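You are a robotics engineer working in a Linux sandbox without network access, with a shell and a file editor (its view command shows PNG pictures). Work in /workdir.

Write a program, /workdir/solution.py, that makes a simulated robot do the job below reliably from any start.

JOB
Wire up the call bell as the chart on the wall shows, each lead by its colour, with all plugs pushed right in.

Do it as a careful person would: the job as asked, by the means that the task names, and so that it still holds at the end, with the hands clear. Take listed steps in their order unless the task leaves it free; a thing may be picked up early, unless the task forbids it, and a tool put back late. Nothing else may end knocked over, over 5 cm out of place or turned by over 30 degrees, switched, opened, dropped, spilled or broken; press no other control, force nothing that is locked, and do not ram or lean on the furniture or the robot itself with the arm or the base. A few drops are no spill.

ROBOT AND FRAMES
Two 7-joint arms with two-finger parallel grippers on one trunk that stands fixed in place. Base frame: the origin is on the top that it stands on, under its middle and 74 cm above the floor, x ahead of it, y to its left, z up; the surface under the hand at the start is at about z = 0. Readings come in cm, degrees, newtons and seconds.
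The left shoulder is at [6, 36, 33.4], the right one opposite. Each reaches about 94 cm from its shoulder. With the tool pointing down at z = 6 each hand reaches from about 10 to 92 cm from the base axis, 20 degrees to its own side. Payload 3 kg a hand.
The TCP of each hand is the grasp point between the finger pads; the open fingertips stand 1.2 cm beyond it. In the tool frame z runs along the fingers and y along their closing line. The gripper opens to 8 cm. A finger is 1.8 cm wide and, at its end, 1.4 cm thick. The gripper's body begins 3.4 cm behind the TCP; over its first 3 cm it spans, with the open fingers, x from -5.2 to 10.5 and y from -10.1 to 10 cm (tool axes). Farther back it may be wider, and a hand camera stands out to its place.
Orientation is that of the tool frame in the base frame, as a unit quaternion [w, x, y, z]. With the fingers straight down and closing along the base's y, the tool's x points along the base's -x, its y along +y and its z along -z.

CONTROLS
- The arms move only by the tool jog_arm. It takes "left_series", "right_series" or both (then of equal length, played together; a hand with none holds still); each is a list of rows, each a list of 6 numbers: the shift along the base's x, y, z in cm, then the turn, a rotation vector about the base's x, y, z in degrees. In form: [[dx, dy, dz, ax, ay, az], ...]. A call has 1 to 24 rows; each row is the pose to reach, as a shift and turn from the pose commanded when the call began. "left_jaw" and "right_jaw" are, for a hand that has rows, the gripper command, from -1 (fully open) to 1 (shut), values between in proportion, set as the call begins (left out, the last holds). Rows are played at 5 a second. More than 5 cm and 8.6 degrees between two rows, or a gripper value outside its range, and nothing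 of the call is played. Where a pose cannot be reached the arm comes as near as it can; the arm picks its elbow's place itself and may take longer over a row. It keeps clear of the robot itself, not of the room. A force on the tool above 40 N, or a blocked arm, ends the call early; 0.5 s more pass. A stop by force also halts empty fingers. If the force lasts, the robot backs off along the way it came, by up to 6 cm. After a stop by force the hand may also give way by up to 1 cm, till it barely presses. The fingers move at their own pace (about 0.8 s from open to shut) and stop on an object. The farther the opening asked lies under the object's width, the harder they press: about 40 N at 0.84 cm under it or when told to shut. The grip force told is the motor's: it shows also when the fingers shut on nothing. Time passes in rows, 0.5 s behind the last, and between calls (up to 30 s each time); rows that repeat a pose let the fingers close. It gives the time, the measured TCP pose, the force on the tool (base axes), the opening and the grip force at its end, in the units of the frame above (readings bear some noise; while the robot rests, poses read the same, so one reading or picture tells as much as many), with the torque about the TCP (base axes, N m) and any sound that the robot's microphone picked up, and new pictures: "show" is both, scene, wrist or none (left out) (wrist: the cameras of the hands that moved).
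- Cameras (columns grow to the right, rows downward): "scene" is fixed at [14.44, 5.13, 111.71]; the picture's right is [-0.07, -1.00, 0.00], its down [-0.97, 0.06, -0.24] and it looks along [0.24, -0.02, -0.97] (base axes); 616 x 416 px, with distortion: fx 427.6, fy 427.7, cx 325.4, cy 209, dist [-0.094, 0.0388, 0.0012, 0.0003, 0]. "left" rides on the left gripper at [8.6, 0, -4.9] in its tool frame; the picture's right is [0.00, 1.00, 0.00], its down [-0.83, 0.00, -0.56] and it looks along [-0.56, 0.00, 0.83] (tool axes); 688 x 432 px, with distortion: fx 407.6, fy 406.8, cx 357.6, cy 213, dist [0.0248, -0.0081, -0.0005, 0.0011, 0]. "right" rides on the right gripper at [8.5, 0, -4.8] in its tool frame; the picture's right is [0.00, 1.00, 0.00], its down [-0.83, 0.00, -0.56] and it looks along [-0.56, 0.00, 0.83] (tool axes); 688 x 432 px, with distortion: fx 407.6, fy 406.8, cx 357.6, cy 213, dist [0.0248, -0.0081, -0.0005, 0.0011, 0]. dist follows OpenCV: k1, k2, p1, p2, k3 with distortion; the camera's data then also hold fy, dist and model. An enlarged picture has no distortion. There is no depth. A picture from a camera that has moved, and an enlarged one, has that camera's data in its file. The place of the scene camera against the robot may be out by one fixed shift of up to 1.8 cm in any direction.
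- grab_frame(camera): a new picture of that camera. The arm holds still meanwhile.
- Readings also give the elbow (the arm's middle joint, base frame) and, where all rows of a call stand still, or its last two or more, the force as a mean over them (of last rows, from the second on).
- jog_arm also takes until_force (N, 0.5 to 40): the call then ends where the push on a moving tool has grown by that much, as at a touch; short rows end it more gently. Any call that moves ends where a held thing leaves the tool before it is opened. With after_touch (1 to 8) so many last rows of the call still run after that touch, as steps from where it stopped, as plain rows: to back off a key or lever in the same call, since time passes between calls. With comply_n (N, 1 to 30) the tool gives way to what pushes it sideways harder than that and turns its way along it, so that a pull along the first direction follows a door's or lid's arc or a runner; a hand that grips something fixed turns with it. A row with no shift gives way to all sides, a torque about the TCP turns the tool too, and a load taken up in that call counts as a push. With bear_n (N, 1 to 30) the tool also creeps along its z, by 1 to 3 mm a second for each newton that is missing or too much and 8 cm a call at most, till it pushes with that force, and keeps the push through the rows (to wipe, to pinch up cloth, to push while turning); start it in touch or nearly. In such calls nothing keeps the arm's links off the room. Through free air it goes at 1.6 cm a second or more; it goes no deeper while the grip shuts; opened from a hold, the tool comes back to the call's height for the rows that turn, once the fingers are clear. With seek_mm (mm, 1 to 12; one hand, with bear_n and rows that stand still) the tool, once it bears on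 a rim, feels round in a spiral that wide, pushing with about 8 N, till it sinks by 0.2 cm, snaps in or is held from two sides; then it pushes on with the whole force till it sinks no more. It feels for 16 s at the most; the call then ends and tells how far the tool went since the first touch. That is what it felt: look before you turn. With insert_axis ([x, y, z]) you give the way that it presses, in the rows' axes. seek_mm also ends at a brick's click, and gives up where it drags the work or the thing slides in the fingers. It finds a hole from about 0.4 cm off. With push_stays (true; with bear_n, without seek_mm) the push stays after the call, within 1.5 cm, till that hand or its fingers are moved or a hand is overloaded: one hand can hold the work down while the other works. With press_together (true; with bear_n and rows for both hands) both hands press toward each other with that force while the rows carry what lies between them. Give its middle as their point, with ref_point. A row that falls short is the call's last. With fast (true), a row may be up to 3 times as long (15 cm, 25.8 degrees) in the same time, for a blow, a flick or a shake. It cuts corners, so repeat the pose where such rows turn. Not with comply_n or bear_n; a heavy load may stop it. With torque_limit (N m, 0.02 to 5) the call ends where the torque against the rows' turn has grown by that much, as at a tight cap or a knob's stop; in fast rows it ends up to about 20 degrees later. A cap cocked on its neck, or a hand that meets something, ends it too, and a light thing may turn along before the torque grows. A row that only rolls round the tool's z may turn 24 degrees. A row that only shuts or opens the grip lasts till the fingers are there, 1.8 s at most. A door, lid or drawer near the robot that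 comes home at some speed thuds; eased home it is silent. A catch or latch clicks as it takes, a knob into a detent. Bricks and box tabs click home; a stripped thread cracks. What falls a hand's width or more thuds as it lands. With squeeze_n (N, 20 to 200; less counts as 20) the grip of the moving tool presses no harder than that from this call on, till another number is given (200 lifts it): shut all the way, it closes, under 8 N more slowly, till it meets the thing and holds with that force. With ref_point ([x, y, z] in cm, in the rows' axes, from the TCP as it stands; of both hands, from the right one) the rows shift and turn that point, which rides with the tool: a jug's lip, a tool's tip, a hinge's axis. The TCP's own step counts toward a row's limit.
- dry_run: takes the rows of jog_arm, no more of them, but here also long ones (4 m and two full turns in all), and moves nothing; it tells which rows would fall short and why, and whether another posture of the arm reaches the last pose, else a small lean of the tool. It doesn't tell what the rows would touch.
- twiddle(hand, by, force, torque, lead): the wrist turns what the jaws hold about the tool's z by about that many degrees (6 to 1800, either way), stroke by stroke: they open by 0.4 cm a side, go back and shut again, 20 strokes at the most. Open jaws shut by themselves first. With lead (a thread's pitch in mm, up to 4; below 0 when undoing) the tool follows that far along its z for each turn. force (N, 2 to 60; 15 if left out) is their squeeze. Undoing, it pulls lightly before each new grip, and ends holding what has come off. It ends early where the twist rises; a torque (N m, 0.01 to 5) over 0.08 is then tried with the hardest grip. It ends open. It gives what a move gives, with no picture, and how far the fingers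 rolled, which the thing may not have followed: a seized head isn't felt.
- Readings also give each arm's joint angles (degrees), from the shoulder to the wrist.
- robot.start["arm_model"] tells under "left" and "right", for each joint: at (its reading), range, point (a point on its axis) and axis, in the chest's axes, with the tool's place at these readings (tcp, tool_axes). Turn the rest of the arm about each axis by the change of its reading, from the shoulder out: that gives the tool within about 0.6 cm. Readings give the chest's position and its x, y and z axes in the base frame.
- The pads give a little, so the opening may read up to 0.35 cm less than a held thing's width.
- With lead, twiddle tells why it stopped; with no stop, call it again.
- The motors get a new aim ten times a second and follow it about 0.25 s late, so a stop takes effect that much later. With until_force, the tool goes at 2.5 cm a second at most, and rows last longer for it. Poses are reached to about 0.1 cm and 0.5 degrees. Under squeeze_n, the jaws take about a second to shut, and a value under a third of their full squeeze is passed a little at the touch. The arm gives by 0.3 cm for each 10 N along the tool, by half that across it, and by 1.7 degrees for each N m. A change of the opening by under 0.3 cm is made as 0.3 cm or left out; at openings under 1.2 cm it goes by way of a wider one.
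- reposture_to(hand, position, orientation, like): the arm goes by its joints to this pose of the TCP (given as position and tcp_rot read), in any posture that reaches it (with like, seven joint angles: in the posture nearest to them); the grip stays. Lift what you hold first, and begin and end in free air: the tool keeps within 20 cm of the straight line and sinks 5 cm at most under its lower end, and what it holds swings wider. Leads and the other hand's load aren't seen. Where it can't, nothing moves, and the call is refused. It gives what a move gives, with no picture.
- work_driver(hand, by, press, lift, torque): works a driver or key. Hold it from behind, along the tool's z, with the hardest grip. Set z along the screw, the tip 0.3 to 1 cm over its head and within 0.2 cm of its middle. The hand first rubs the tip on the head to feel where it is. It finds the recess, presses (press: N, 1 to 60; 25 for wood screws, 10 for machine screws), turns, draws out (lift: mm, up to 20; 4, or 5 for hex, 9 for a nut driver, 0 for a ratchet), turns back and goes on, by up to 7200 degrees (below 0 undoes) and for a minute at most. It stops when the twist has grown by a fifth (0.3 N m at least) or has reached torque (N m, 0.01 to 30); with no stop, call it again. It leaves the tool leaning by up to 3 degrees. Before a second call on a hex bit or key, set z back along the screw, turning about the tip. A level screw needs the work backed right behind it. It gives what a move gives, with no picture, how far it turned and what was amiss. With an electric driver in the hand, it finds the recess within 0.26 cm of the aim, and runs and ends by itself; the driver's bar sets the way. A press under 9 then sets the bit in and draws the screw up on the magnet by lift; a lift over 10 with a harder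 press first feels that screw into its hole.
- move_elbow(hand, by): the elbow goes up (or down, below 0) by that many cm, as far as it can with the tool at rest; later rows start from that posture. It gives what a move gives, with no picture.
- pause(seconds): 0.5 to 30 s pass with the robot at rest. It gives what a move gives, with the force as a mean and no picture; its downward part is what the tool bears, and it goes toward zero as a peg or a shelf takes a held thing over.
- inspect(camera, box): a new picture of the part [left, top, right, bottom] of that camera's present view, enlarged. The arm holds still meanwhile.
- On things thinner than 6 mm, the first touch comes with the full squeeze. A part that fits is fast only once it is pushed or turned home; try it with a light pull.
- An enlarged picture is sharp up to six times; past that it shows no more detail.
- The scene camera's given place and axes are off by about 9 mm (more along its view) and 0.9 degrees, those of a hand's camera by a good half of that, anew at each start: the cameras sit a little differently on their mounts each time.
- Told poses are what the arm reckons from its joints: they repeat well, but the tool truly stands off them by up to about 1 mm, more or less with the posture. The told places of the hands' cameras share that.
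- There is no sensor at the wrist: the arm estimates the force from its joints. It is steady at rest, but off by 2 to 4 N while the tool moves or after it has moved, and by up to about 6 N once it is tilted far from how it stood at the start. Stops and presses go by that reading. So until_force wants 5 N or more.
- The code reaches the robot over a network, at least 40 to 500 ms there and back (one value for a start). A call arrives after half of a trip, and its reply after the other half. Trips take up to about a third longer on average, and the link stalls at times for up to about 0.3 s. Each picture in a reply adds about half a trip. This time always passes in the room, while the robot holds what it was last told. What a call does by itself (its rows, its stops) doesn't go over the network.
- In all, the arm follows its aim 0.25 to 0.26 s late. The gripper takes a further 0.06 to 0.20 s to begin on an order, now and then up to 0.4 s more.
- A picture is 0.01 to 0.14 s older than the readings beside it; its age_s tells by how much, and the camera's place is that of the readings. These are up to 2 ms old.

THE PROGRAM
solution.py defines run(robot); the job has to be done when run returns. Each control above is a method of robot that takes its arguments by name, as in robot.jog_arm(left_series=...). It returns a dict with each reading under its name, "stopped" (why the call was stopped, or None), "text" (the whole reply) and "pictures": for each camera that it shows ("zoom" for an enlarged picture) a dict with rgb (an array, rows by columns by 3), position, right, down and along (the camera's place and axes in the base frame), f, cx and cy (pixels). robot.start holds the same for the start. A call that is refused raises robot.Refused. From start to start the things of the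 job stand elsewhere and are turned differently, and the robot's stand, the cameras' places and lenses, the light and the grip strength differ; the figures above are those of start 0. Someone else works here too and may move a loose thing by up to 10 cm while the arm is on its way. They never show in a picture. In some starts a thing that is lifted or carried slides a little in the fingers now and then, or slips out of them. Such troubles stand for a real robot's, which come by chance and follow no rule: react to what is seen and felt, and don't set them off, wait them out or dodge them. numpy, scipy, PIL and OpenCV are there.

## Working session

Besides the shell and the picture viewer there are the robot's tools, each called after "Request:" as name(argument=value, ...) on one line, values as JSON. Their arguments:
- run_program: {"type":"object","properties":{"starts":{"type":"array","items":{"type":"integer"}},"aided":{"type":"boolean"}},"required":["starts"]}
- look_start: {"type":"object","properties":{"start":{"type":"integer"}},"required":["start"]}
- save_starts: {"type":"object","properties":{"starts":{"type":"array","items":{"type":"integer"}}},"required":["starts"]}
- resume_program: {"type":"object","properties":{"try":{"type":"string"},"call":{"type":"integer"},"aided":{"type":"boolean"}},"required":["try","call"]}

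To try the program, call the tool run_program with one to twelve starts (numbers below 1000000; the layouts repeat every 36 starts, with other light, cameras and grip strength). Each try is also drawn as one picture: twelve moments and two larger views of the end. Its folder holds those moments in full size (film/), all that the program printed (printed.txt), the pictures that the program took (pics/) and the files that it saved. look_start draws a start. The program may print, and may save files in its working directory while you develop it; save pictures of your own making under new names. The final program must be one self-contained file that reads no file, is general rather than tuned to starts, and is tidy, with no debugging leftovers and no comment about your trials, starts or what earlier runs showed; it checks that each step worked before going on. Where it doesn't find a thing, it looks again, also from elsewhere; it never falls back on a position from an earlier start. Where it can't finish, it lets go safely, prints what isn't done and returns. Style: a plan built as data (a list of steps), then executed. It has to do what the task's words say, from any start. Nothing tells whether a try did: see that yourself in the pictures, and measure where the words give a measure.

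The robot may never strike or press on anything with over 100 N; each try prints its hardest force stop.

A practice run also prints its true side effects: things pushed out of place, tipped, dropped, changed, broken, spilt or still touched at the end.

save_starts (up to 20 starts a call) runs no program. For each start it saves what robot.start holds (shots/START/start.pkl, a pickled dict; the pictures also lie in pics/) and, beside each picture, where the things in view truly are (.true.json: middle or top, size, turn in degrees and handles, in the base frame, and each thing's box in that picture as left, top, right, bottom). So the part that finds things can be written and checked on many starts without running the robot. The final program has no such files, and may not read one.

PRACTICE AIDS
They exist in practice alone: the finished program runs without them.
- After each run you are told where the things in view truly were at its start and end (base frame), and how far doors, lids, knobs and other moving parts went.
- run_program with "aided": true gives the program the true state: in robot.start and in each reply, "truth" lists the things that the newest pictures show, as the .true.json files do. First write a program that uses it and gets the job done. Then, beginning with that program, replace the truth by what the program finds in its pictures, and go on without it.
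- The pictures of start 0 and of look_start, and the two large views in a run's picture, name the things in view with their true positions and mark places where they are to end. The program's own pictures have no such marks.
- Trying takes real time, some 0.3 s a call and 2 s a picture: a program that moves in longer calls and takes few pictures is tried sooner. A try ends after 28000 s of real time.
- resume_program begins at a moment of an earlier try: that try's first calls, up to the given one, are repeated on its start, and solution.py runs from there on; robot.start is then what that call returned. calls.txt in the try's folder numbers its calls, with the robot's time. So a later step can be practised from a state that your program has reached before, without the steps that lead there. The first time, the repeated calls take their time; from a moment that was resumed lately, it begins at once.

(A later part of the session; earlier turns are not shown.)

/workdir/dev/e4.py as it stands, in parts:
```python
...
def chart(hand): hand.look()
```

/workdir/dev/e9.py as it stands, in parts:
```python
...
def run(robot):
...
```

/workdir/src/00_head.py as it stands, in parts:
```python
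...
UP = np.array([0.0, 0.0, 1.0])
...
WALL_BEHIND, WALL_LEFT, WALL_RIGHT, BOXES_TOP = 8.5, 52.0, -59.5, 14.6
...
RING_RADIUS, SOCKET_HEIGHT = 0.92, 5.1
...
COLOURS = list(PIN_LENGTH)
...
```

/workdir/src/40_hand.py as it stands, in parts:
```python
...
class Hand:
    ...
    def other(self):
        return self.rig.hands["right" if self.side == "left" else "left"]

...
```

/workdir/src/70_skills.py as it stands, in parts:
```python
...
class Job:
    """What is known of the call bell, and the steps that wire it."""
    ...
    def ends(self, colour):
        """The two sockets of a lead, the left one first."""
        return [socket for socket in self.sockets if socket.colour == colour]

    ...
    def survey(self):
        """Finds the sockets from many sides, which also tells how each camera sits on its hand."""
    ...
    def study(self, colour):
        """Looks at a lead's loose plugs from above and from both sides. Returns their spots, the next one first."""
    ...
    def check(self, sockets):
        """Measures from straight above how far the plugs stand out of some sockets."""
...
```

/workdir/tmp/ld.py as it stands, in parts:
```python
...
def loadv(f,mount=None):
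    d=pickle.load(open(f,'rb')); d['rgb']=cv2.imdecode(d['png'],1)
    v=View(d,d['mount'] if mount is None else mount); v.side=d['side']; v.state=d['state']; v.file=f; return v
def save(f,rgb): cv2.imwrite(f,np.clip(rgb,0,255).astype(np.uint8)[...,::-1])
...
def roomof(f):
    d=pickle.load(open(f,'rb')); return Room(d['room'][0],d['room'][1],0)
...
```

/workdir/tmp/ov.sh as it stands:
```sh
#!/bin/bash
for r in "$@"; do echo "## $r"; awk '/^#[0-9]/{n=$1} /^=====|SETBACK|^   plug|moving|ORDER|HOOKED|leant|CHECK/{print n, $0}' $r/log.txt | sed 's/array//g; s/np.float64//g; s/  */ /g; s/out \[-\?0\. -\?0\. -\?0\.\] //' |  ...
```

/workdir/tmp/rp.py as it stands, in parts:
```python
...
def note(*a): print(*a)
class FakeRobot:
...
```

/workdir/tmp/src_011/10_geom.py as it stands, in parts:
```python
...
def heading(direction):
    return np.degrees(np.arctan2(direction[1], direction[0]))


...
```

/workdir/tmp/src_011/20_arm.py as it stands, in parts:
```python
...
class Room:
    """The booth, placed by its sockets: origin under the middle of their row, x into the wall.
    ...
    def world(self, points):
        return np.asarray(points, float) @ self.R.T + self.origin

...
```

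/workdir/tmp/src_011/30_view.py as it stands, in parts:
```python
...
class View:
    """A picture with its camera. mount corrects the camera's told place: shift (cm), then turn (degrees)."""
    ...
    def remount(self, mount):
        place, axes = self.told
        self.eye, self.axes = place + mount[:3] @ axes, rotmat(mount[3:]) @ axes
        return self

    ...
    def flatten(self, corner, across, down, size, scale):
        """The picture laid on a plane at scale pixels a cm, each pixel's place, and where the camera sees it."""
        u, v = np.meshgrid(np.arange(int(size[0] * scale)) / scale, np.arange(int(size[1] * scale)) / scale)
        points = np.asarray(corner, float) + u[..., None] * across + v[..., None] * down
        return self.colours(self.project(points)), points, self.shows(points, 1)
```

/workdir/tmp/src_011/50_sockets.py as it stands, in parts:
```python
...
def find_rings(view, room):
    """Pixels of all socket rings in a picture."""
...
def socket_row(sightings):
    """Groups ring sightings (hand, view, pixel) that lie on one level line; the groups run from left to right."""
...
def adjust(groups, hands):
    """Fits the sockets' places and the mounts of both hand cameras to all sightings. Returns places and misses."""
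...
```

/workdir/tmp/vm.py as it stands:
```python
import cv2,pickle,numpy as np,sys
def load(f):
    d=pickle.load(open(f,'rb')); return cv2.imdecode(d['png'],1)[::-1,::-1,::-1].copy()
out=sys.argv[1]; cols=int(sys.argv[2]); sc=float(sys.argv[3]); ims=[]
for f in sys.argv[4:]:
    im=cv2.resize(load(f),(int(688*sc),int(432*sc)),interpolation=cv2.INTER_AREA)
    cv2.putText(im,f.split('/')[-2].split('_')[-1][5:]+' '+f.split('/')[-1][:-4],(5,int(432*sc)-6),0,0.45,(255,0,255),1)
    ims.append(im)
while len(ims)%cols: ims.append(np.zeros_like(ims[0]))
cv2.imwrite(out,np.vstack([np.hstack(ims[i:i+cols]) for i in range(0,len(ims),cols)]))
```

```bash
cd /workdir && bash tmp/ov.sh runs/012_start8 runs/012_start1; python3 tmp/vm.py tmp/m.png 2 0.9 $(ls runs/012_start8/v*scan_board.pkl | tail -2) $(ls runs/012_start1/v*scan_board.pkl | tail -1) $(ls runs/012_start1/v*check.pkl | tail -2 | head -1)
```

```text
## runs/012_start8
#43 ORDER ('red', 'yellow', 'green', 'blue', 'black')
#43 ===== red 0
#52 plug red [39.5 -4.5 1.3] -8 to -12 push 0.0 ('left', 0.0) cable 13 [(([40.4, 2.3, 1.3]), 31, (0.0))]
#78 plug red [41.1 3.4 1.3] 36 to 14 push 0.0 ('right', -0.0) cable 13 []
#94 ===== yellow 0
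#105 plug yellow [41.2 -8.1 1.3] 4 to 1 push 51.0 ('left', -0.0) out [-5.3 -0.4 0. ] cable 13 [(([ 41.8, -14.8, 1.3]), -28, (1.6))]
#105 moving lever 2 crowd 0.0 awk 2.0 [41.2 -8.1 1.3] -> [36.7 -9.7 1.3] -1 trouble 0.0
#123 plug yellow [36.7 -9.5 1.3] 1 to 1 push 0.0 ('left', -0.0) cable 11 [(([ 41.8, -14.8, 1.3]), -28, (6.9))]
#146 plug yellow [ 42.1 -15.5 1.3] -34 to -25 push 12.4 ('left', 0.0) cable 13 []
#146 moving lever 0 crowd 0.6 awk 0.3 [ 42.1 -15.5 1.3] -> [ 38.9 -17.2 1.3] -43 trouble 0.0
#165 plug yellow [ 38.8 -17.2 1.3] -49 to -25 push 0.0 ('left', 0.0) cable 13 []
#181 ===== green 0
#192 plug green [40.8 7.5 1.3] -5 to 5 push 70.8 ('right', -0.0) cable 13 [(([41.4, 14.3, 1.3]), 17, (22.5))]
#192 moving lever 0 crowd 0.0 awk 1.9 [40.8 7.5 1.3] -> [42.2 2.9 1.3] -11 trouble 0.0
#211 plug green [42.2 2.9 1.3] -12 to 5 push 0.0 ('right', -0.0) cable 13 [(([41.4, 14.3, 1.3]), 17, (19.5))]
#211 moving lever 0 crowd 0.0 awk 1.4 [41.4 14.3 1.3] -> [38.4 16. 1.3] 1 trouble 0.0
#230 plug green [42.2 2.9 1.3] -12 to 5 push 0.0 ('right', -0.0) cable 13 []
#253 plug green [39.2 17.9 1.3] 37 to -7 push 0.0 ('right', 0.0) cable 13 []
#269 ===== blue 0
#280 plug blue [ 37.3 -20.5 1.3] 0 to -21 push 0.0 ('left', 0.0) out [-2.9 -0. 0. ] cable 13 [(([ 37.4, -27.3, 1.3]), -25, (0.0))]
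#303 plug blue [ 39.5 -33.4 0.8] -53 to 10 push 0.0 None cable 13 []
#303 moving lever 2 crowd 0.0 awk 2.4 [ 39.5 -33.4 0.8] -> [ 38.3 -28.6 1.3] -35 trouble 0.0
#321 plug blue [ 38.3 -30.1 1.3] -48 to 10 push 0.0 ('left', -0.0) cable 13 []
#335 ===== black 0
#346 plug black [39.6 29.1 1.3] -1 to 31 push 0.0 ('right', -0.0) cable 13 [(([39.5, 22.3, 1.3]), -22, (0.0))]
#369 plug black [40.6 20.1 1.3] -32 to 20 push 0.0 ('right', -0.0) cable 13 []
#386 CHECK black 31 0.88 -0.0 -0.04 0 True
#386 CHECK black 20 0.87 0.02 0.0 0 True
#389 CHECK red 14 0.94 -0.03 -0.06 0 True
#389 CHECK blue 10 0.92 -0.02 -0.01 0 True
#389 CHECK green 5 0.94 -0.04 -0.03 0 True
#389 CHECK yellow 1 0.92 -0.03 -0.03 0 True
#395 CHECK green -7 0.94 0.0 -0.0 0 True
#395 CHECK red -12 0.91 0.05 -0.01 0 True
#395 CHECK blue -21 0.94 0.01 -0.03 -1 True
#398 CHECK yellow -25 0.94 0.05 -0.01 -1 True
## runs/012_start1
#44 ORDER ('yellow', 'red', 'green', 'blue', 'black')
#44 ===== yellow 0
#53 plug yellow [43.7 0.6 1.4] 13 to 1 push 0.0 ('right', -0.0) cable 13 [(([45.2, -6. , 1.4]), 2, (0.0))]
#80 plug yellow [46.4 -6.3 1.4] 19 to -25 push 0.0 ('left', 0.0) cable 13 []
#94 ===== red 0
#106 plug red [37.9 -9.7 1.4] -1 to -12 push 43.5 ('left', 0.0) cable 13 [(([33.8, 2.5, 1.4]), 53, (0.5))]
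#106 moving lever 0 crowd 0.0 awk 1.5 [37.9 -9.7 1.4] -> [42.4 -9.7 1.4] -1 trouble 0.0
#125 plug red [42.3 -9.6 1.4] 0 to -12 push 0.0 ('left', 0.0) cable 13 []
#149 plug red [34. 3.9 1.4] 58 to 14 push 0.0 ('left', 8.0) cable 13 []
#165 ===== green 0
#176 plug green [44.8 8.3 1.4] 12 to 5 push 6.1 ('right', -0.0) cable 13 [(([43.4, 14.9, 1.4]), 10, (55.3))]
#176 moving lever 0 crowd 0.0 awk 1.0 [44.8 8.3 1.4] -> [44.8 5. 1.4] -1 trouble 0.0
#195 plug green [44.7 5.1 1.4] -1 to 5 push 0.0 ('right', -0.0) cable 13 [(([43.4, 14.9, 1.4]), 10, (55.7))]
#195 moving lever 2 crowd 0.0 awk 2.0 [43.4 14.9 1.4] -> [39. 14.7 1.4] 5 trouble 0.0
#213 plug green [44.8 5.1 1.4] -1 to 5 push 0.0 ('right', -0.0) cable 13 [(([39.2, 15.2, 1.4]), 26, (0.0))]
#238 plug green [39.9 16.8 1.4] 34 to -7 push 0.5 ('right', 0.0) cable 13 []
#252 ===== blue 0
#264 plug blue [ 44.4 -20.6 1.4] -2 to -21 push 47.9 ('left', 0.0) cable 13 [(([ 44.1, -27.3, 1.4]), -1, (5.9))]
#264 moving lever 0 crowd 0.0 awk 3.1 [ 44.4 -20.6 1.4] -> [ 44.4 -14.2 1.4] 11 trouble 0.0
#286 plug blue [ 44.2 -27.3 1.4] -2 to -21 push 0.0 ('left', 0.0) cable 13 [(([ 44.2, -14.2, 1.4]), 1, (0.0))]
#311 plug blue [ 44.2 -14.1 1.4] 11 to 10 push 0.0 ('left', -0.0) cable 13 []
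#325 ===== black 0
#337 plug black [47.5 26.1 1.4] -5 to 31 push 0.0 ('right', -0.0) cable 13 [(([47. , 19.3, 1.4]), -1, (0.0))]
#360 plug black [47. 19.1 1.4] -10 to 20 push 0.0 ('right', -0.0) cable 13 []
#377 CHECK black 31 0.86 0.09 -0.14 0 True
#377 CHECK black 20 0.81 0.07 -0.07 0 True
#380 CHECK red 14 0.94 0.05 -0.17 0 True
#380 CHECK blue 10 0.94 0.04 -0.14 0 True
#380 CHECK green 5 0.94 0.04 -0.14 0 True
#380 CHECK yellow 1 0.91 0.04 -0.11 0 True
#386 CHECK green -7 0.93 0.06 0.03 0 True
#386 CHECK red -12 0.93 0.05 0.03 0 True
#386 CHECK blue -21 0.91 0.07 0.07 0 True
#389 CHECK yellow -25 0.94 0.06 -0.01 -1 True
```

View /workdir/tmp/m.png

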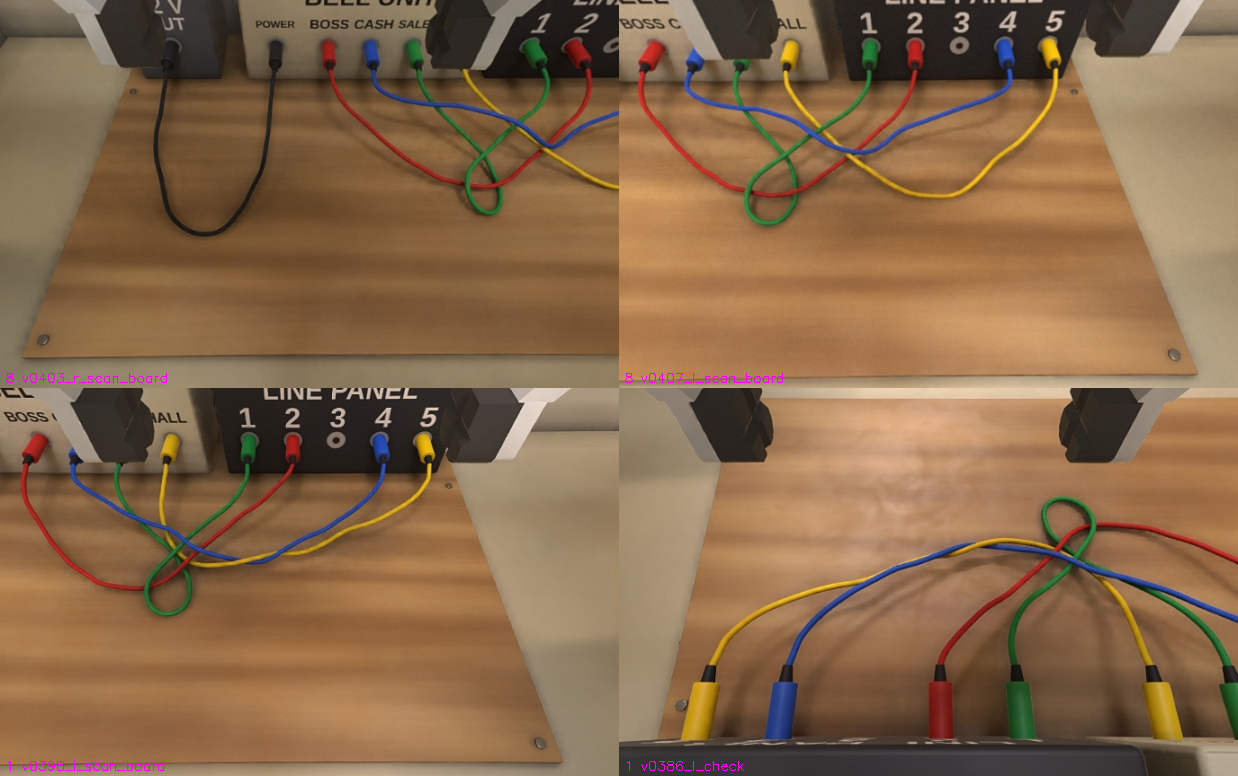

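```bash
cd /workdir && for r in runs/012_start8 runs/012_start1 runs/007_start0 runs/007_start30 runs/007_start13; do echo $r $(ls -l --time-style=+%H:%M:%S $r/v*.pkl | awk '{print $6}' | sed -n '1p;$p'); done; for r in runs/012_start1 runs/012_start8; do grep -A1 -E "'until_force': (24|36)|bear_n" $r/log.txt | grep -v "^--" | sed 's/jog_arm //; s/ q=\[[^]]*\]//; s/'"'"'insert_axis[^]]*\]//; s/(left hand)//; s/(right hand)//' | cut -c1-150 | grep -v " {} "; done
```

```text
runs/012_start8 17:44:17 18:13:31
runs/012_start1 17:44:17 18:12:47
runs/007_start0 15:34:02 15:35:12
runs/007_start30 15:34:09 15:35:24
runs/007_start13
#65 t=112.7 right 16 {'until_force': 24} -> p=[47.91, 0.46, 6.06] F=[-2.1, -0.1, 0.7] o=1.22 g=41.5  stopped in row 12 : the force on the tool changed
      ['heard: snap']
#90 t=181.1 left 16 {'until_force': 24} -> p=[47.92, -25.49, 6.05] F=[0.1, 0.6, 1.2] o=1.25 g=40.9  stopped in row 13 : the force on the tool changed 
      ['heard: snap']
#135 t=289.4 left 17 {'until_force': 24} -> p=[47.91, -11.97, 5.94] F=[0.4, -0.1, -2.4] o=1.25 g=41.1  stopped in row 14 : the force on the tool chang
      ['heard: snap']
#161 t=359.0 left 19 {'until_force': 24} -> p=[48.03, 13.88, 6.07] F=[0.7, -0.8, -0.7] o=1.25 g=40.9  stopped in row 15 : the force on the tool change
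      ['heard: snap']
#223 t=513.9 right 19 {'until_force': 24} -> p=[46.97, 4.97, 5.98] F=[-3.5, -3.4, 0.4] o=1.25 g=41.0  stopped in row 10 : the force on the tool change
#225 t=519.1 right 20 {'until_force': 36} -> p=[49.05, 4.94, 6.06] F=[-3.7, -1.5, 0.2] o=1.25 g=40.9  stopped in row 18 : the force on the tool passed
      ['heard: snap']
#248 t=581.6 right 16 {'until_force': 24} -> p=[48.01, -7.54, 6.01] F=[-4.5, -2.9, 0.6] o=1.28 g=40.8  stopped in row 13 : the force on the tool chang
      ['heard: snap']
#296 t=701.5 left 16 {'until_force': 24} -> p=[46.98, -21.01, 5.96] F=[1.8, 1.2, -2.1] o=1.25 g=41.3  stopped in row 8 : the force on the tool changed
#298 t=706.8 left 19 {'until_force': 36} -> p=[48.76, -20.98, 5.93] F=[2.7, -0.5, -1.6] o=1.25 g=41.8  stopped in row 18 : the force on the tool chang
      ['heard: snap']
#321 t=771.8 left 17 {'until_force': 24} -> p=[47.81, 9.53, 6.03] F=[-1.6, 1.1, 0.7] o=1.25 g=41.1  stopped in row 12 : the force on the tool changed 
      ['heard: snap']
#347 t=836.1 right 15 {'until_force': 24} -> p=[47.93, 30.47, 5.96] F=[-2.7, -2.7, 1.6] o=1.22 g=40.8  stopped in row 11 : the force on the tool chang
      ['heard: snap']
#370 t=890.3 right 14 {'until_force': 24} -> p=[47.83, 19.48, 6.0] F=[-2.1, -2.1, 1.3] o=1.22 g=40.5  stopped in row 10 : the force on the tool change
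      ['heard: snap']
#62 t=110.1 left 20 {'until_force': 24} -> p=[46.79, -12.01, 5.88] F=[2.3, -1.0, 0.7] o=1.26 g=25.0  stopped in row 10 : the force on the tool changed
#64 t=115.5 left 21 {'until_force': 36} -> p=[48.53, -11.99, 5.85] F=[0.1, -0.6, -0.1] o=1.29 g=24.8  stopped in row 18 : the force on the tool change
      ['heard: snap']
#88 t=178.8 right 17 {'until_force': 24} -> p=[46.9, 14.03, 5.92] F=[0.9, -1.5, -0.8] o=1.29 g=25.2  stopped in row 7 : the force on the tool changed 
#90 t=183.5 right 20 {'until_force': 36} -> p=[48.14, 14.02, 5.96] F=[0.8, -1.3, 0.6] o=1.26 g=25.0  stopped in row 15 : the force on the tool changed
      ['heard: snap']
#133 t=298.5 left 16 {'until_force': 24} -> p=[47.86, 0.5, 5.96] F=[-0.7, -0.5, -0.1] o=1.26 g=25.5  stopped in row 12 : the force on the tool changed
      ['heard: snap']
#175 t=404.6 left 19 {'until_force': 24} -> p=[46.67, -25.53, 5.98] F=[0.9, -1.2, 1.0] o=1.29 g=24.9  stopped in row 10 : the force on the tool change
#177 t=409.4 left 21 {'until_force': 36} -> p=[48.03, -25.47, 5.95] F=[2.7, 0.8, 1.9] o=1.29 g=24.9  stopped in row 15 : the force on the tool changed
      ['heard: snap']
#240 t=568.9 right 16 {'until_force': 24} -> p=[47.98, 4.99, 5.89] F=[-0.4, -0.7, -1.1] o=1.29 g=25.0  stopped in row 13 : the force on the tool chang
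      ['heard: snap']
#263 t=630.6 right 19 {'until_force': 24} -> p=[46.9, -7.49, 5.93] F=[-1.2, 0.9, -1.5] o=1.29 g=25.3  stopped in row 9 : the force on the tool changed
#265 t=635.6 right 20 {'until_force': 36} -> p=[48.53, -7.52, 5.85] F=[-1.7, -1.4, -0.7] o=1.29 g=24.5  stopped in row 16 : the force on the tool chan
      ['heard: snap']
#290 t=705.5 left 16 {'until_force': 24} -> p=[47.86, -21.01, 5.93] F=[-0.7, 0.5, -0.2] o=1.26 g=25.1  stopped in row 13 : the force on the tool chang
      ['heard: snap']
#331 t=819.8 left 17 {'until_force': 24} -> p=[47.79, 9.51, 5.92] F=[0.0, 1.5, 0.3] o=1.29 g=25.3  stopped in row 12 : the force on the tool changed b
      ['heard: snap']
#356 t=884.9 right 14 {'until_force': 24} -> p=[47.86, 30.5, 5.9] F=[-1.1, -1.4, -0.4] o=1.26 g=24.8  stopped in row 10 : the force on the tool change
      ['heard: snap']
#379 t=942.3 right 14 {'until_force': 24} -> p=[47.74, 19.52, 5.96] F=[-2.2, -0.2, -0.9] o=1.29 g=25.1  stopped in row 9 : the force on the tool chang
      ['heard: snap']ls: cannot access 'runs/007_start13/v*.pkl': No such file or directory
```

```bash
cd /workdir && ls runs/007_start0 runs/007_start4 | head -50; cat dev/e7.py; python3 tmp/vm.py tmp/m.png 2 0.9 $(ls runs/007_start{0,4,9,25}/v*chart.pkl | head -4)
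```

```text
runs/007_start0:
calls.txt
film
film.png
pics
printed.txt
solution.py
v0009_l_survey.pkl
v0012_l_survey.pkl
v0015_l_survey.pkl
v0018_l_survey.pkl
v0021_l_survey.pkl
v0024_l_over.pkl
v0027_l_chart.pkl
v0032_r_survey.pkl
v0035_r_survey.pkl
v0038_r_survey.pkl
v0041_r_survey.pkl
v0044_r_survey.pkl
v0047_r_over.pkl

runs/007_start4:
calls.txt
film
film.png
pics
printed.txt
solution.py
v0009_l_survey.pkl
v0012_l_survey.pkl
v0015_l_survey.pkl
v0018_l_survey.pkl
v0021_l_survey.pkl
v0024_l_over.pkl
v0027_l_chart.pkl
v0032_r_survey.pkl
v0035_r_survey.pkl
v0038_r_survey.pkl
v0041_r_survey.pkl
v0044_r_survey.pkl
v0047_r_over.pkl
PAIRS = [('blue', 9), ('blue', 3), ('yellow', 10), ('yellow', 5), ('red', 7), ('red', 2), ('green', 6), ('green', 4), ('black', 1), ('black', 0)]
def run(robot):
    job = Job(robot); job.park(); job.survey()
    note(np.round([s.place for s in job.sockets], 2).tolist())
    for c, k in PAIRS: job.sockets[k].colour = c
    job.scan_board()
    queue = [k for c, k in PAIRS]
    while queue:
        k = queue[0]; s = job.sockets[k]
        note('=====', s.colour, k)
        try:
            job.connect(s); queue.pop(0)
        except Setback as e:
            note('SETBACK', e); print(s.colour, k, str(e)[:90]); s.tries += 1
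            if s.tries >= 3: queue.pop(0)
            for h in job.hands:
                try: job.let_go(h)
                except Setback as e: note('SETBACK2', e)
    job.park()
```

View /workdir/tmp/m.png

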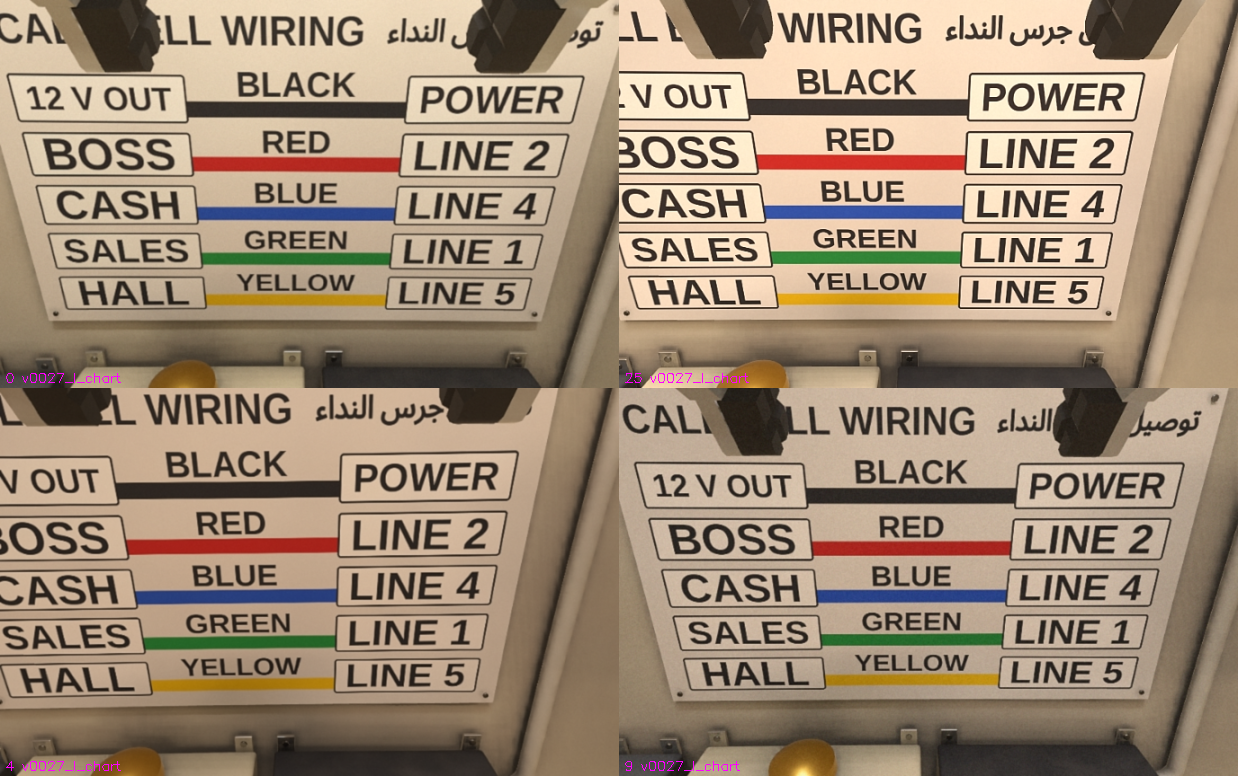

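```bash
cd /workdir && cat > tmp/t2.py <<'E'
exec(open('/workdir/tmp/ld.py').read())
r='runs/012_start1'; last=sorted(glob.glob(r+'/v*check.pkl'))
room=roomof(last[0]); mounts={}
for f in glob.glob(r+'/v*study.pkl'):
    d=pickle.load(open(f,'rb')); mounts[d['side']]=d['mount']
ims=[]
for f in sorted(glob.glob(r+'/v*survey.pkl')):
    v=loadv(f); v.remount(mounts[v.side])
    im,pts,seen=v.flatten(room.world([0,35,12.5]),-room.left,-UP,(70,9),16); ims.append(im*seen[...,None])
save('tmp/m.png',np.vstack([ims[i] for i in (0,1,3,4,5,8,9)]))
E
python3 tmp/t2.py
```

```text
(no output)
```

View /workdir/tmp/m.png

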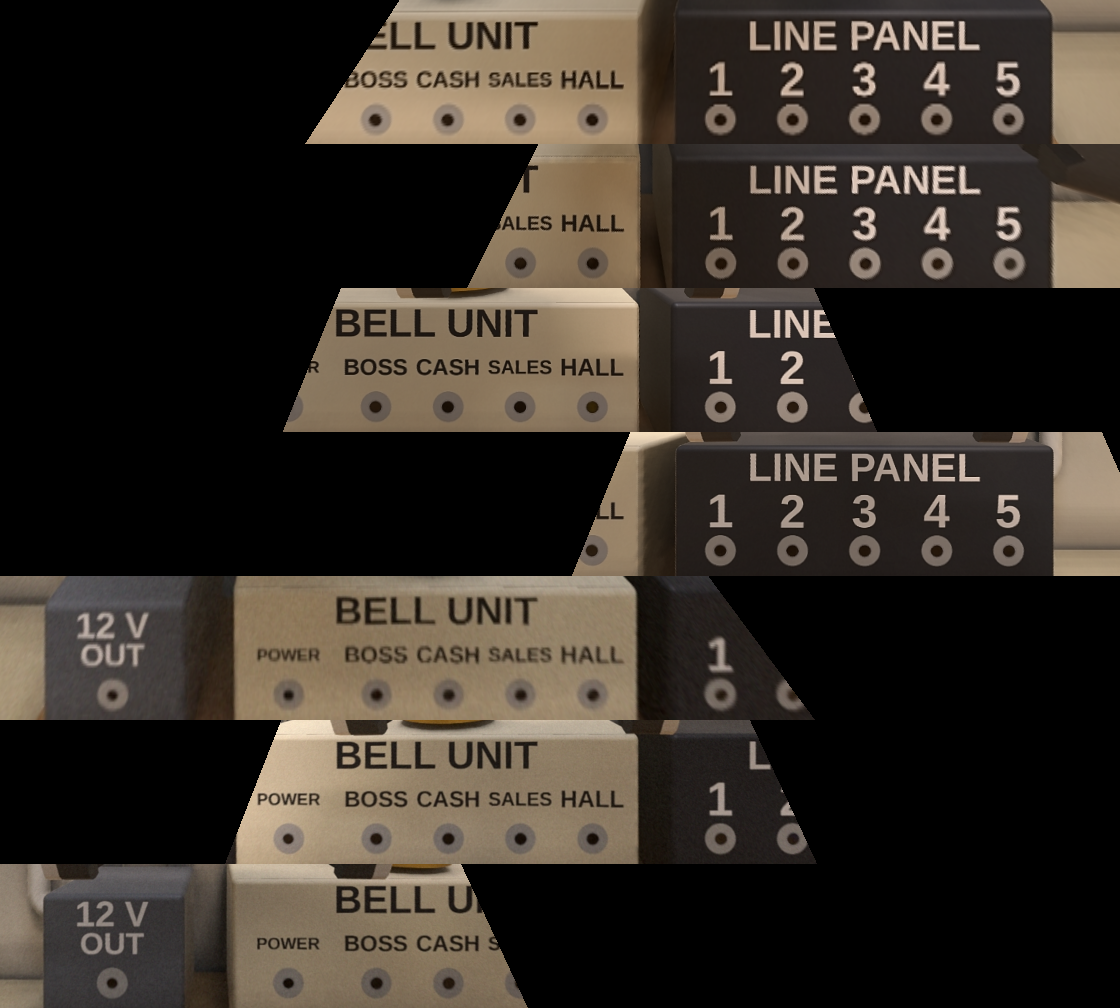

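```bash
cd /workdir && cat > src/55_chart.py <<'E'


# ---------------------------------------------------------------- the chart

def stretches(marks, bridge):
    """Slices over the runs of true marks; gaps up to bridge long do not part them."""
    where = np.flatnonzero(marks)
    return [slice(run[0], run[-1] + 1) for run in np.split(where, np.flatnonzero(np.diff(where) > bridge + 1) + 1) if len(run)]


def last_word(rgb):
    """The ink of the last word on a plain patch, cut to its outline; None if there is no writing."""
    grey = cv2.GaussianBlur(rgb.mean(2), (0, 0), 0.7)
    ink = np.abs(grey - np.median(grey))
    ink = np.clip(ink / max(np.percentile(ink, 98), 12.0), 0, 1)
    lines = [line for line in stretches((ink > 0.55).sum(1) > 1, 0) if line.stop - line.start > 6]
    if not lines:
        return None
    line = ink[lines[-1]]
    word = line[:, stretches((line > 0.55).any(0), 0.32 * len(line))[-1]]
    return word if word.shape[1] > 3 else None


def likeness(word, other):
    """How alike two words look, 1 at best."""
    a, b = (cv2.GaussianBlur(cv2.resize(ink, (72, 24)), (0, 0), 1.0) for ink in (word, other))
    stretch = word.shape[1] / word.shape[0] * other.shape[0] / other.shape[1]
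    return np.corrcoef(a.ravel(), b.ravel())[0, 1] - 0.5 * abs(np.log(stretch))


def socket_words(views, room, place):
    """The word over the socket at place, from each picture that shows it."""
    patches = [view.flatten(place + 2.25 * room.left + 3.9 * UP, -room.left, -UP, (4.5, 2.75), 20) for view in views]
    return [word for word in (last_word(rgb) for rgb, _, seen in patches if seen.all()) if word is not None]


def bar_colour(patch):
    """The colour of the bar that runs across a patch of paper."""
    lines = np.median(patch, axis=1)
    lines /= np.percentile(lines, 75, axis=0)
    bar = lines[np.argmin(np.percentile(patch.min(2), 95, axis=1))]
    return min(CHART_INKS, key=lambda colour: np.linalg.norm(bar - CHART_INKS[colour]))


def chart_rows(view, room):
    """The rows of the chart: each bar's colour, with the words in the frames at its two ends."""
    rgb, _, seen = view.flatten(room.world([WALL_BEHIND, 45, 60]), -room.left, -UP, (90, 46), 12)
    grey = cv2.GaussianBlur(rgb.mean(2), (0, 0), 0.8)
    paper = (grey > 0.78 * cv2.morphologyEx(grey, cv2.MORPH_CLOSE, np.ones((25, 25)))) | ~seen
    stats = cv2.connectedComponentsWithStats(paper.astype(np.uint8), connectivity=4)[2][1:]
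    frames = sorted((x, y, w, h) for x, y, w, h, area in stats if 100 < w < 280 and 30 < h < 80 and area > 0.5 * w * h)
    rows = []
    for left, right in combinations(frames, 2):
        if abs(left[1] - right[1]) < 15 and right[0] - left[0] - left[2] > 60:
            words = [last_word(rgb[y + 4:y + h - 4, x + 6:x + w - 6]) for x, y, w, h in (left, right)]
            if all(word is not None for word in words):
                rows.append((bar_colour(rgb[left[1]:left[1] + left[3], left[0] + left[2] + 12:right[0] - 12]), words))
    return rows


def match_chart(rows, labels):
    """For each socket number that the chart names, its colour. None if the reading is not beyond doubt."""
    if sorted(colour for colour, _ in rows) != sorted(COLOURS):
        return None
    scores = np.array([[max([-1.0] + [likeness(word, seen) for seen in label]) for label in labels]
                       for _, words in rows for word in words])
    second, best = np.sort(scores, axis=1)[:, -2:].T
    wiring = {number: rows[i // 2][0] for i, number in enumerate(scores.argmax(1))}
    note("   CHART", np.round(best, 2), np.round(best - second, 2))
    return wiring if len(wiring) == len(scores) and best.min() > 0.55 and (best - second).min() > 0.04 else None
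E
cat >> src/00_head.py <<'E'
CHART_INKS = {"black": (0.25, 0.25, 0.25), "red": (0.9, 0.2, 0.2), "green": (0.2, 0.65, 0.3), "blue": (0.2, 0.4, 0.95),
              "yellow": (1.0, 0.85, 0.2)}
CHART_VIEWS = [(-3, 33, 40), (2, 33, 44), (-8, 33, 44), (-3, 30, 36), (-3, 38, 46)]
E
cat > tmp/t3.py <<'E'
exec(open('/workdir/tmp/rp.py').read())
for r in sorted(glob.glob('runs/007_start*')):
    fs=sorted(glob.glob(r+'/v*survey.pkl'))
    if not fs: continue
    n=int(r.split('start')[1]); job=Job(FakeRobot(n)); H=job.rig.hands
    def lv(f):
        d=pickle.load(open(f,'rb')); d['rgb']=cv2.imdecode(d['png'],1); return View(d),H['left' if '_l_' in f else 'right']
    V=[lv(f) for f in fs]
    S=[(h,v,p) for v,h in V for p in find_rings(v,job.room)]
    for _ in range(2): places,m=adjust(socket_row(S),job.hands)
    mid=(places[0]+places[-1])/2; room=Room(np.r_[mid[:2],places[:,2].mean()-SOCKET_HEIGHT],heading(places[0]-places[-1])-90,0)
    v,h=lv(glob.glob(r+'/v*chart.pkl')[0]); v.remount(h.mount)
    rows=chart_rows(v,room); labels=[socket_words([v.remount(h.mount) for v,h in V],room,p) for p in places]
    print(n,len(places),round(np.percentile(np.abs(m),90),2),[c for c,_ in rows],[len(l) for l in labels]); print(match_chart(rows,labels))
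E
python3 tmp/t3.py 2>&1 | sed 's/np.int64//g'
```

```text
0 11 0.3 ['black', 'red', 'blue', 'green', 'yellow'] [3, 5, 6, 8, 7, 7, 8, 6, 5, 5, 4]
   CHART [0.95 0.9  0.94 0.98 0.98 0.98 0.92 0.98 0.97 0.94] [0.78 0.91 0.65 0.38 0.66 0.82 0.7  0.57 0.69 0.41]
{(0): 'black', (1): 'black', (2): 'red', (7): 'red', (3): 'blue', (9): 'blue', (4): 'green', (6): 'green', (5): 'yellow', (10): 'yellow'}
19 11 0.24 ['green', 'yellow'] [3, 5, 5, 6, 8, 7, 7, 8, 6, 5, 5]
None
25 11 0.26 ['yellow'] [3, 5, 5, 6, 8, 7, 7, 8, 6, 5, 5]
None
29 11 0.19 ['green', 'yellow'] [3, 5, 5, 6, 8, 7, 7, 7, 6, 5, 5]
None
30 11 0.26 ['red', 'blue', 'green', 'yellow'] [3, 5, 6, 8, 7, 7, 8, 6, 5, 5, 4]
None
4 11 0.26 ['yellow'] [2, 4, 5, 6, 7, 7, 7, 8, 6, 5, 5]
None
6 11 0.25 ['red', 'blue', 'green', 'yellow'] [3, 5, 7, 8, 7, 7, 7, 6, 5, 5, 3]
None
9 11 0.3 ['black', 'red', 'blue', 'green', 'yellow'] [3, 5, 7, 8, 7, 7, 8, 6, 5, 5, 4]
   CHART [0.97 0.89 0.95 0.98 0.97 0.98 0.9  0.98 0.97 0.96] [0.84 0.89 0.67 0.43 0.67 0.92 0.69 0.69 0.69 0.48]
{(0): 'black', (1): 'black', (2): 'red', (7): 'red', (3): 'blue', (9): 'blue', (4): 'green', (6): 'green', (5): 'yellow', (10): 'yellow'}
```

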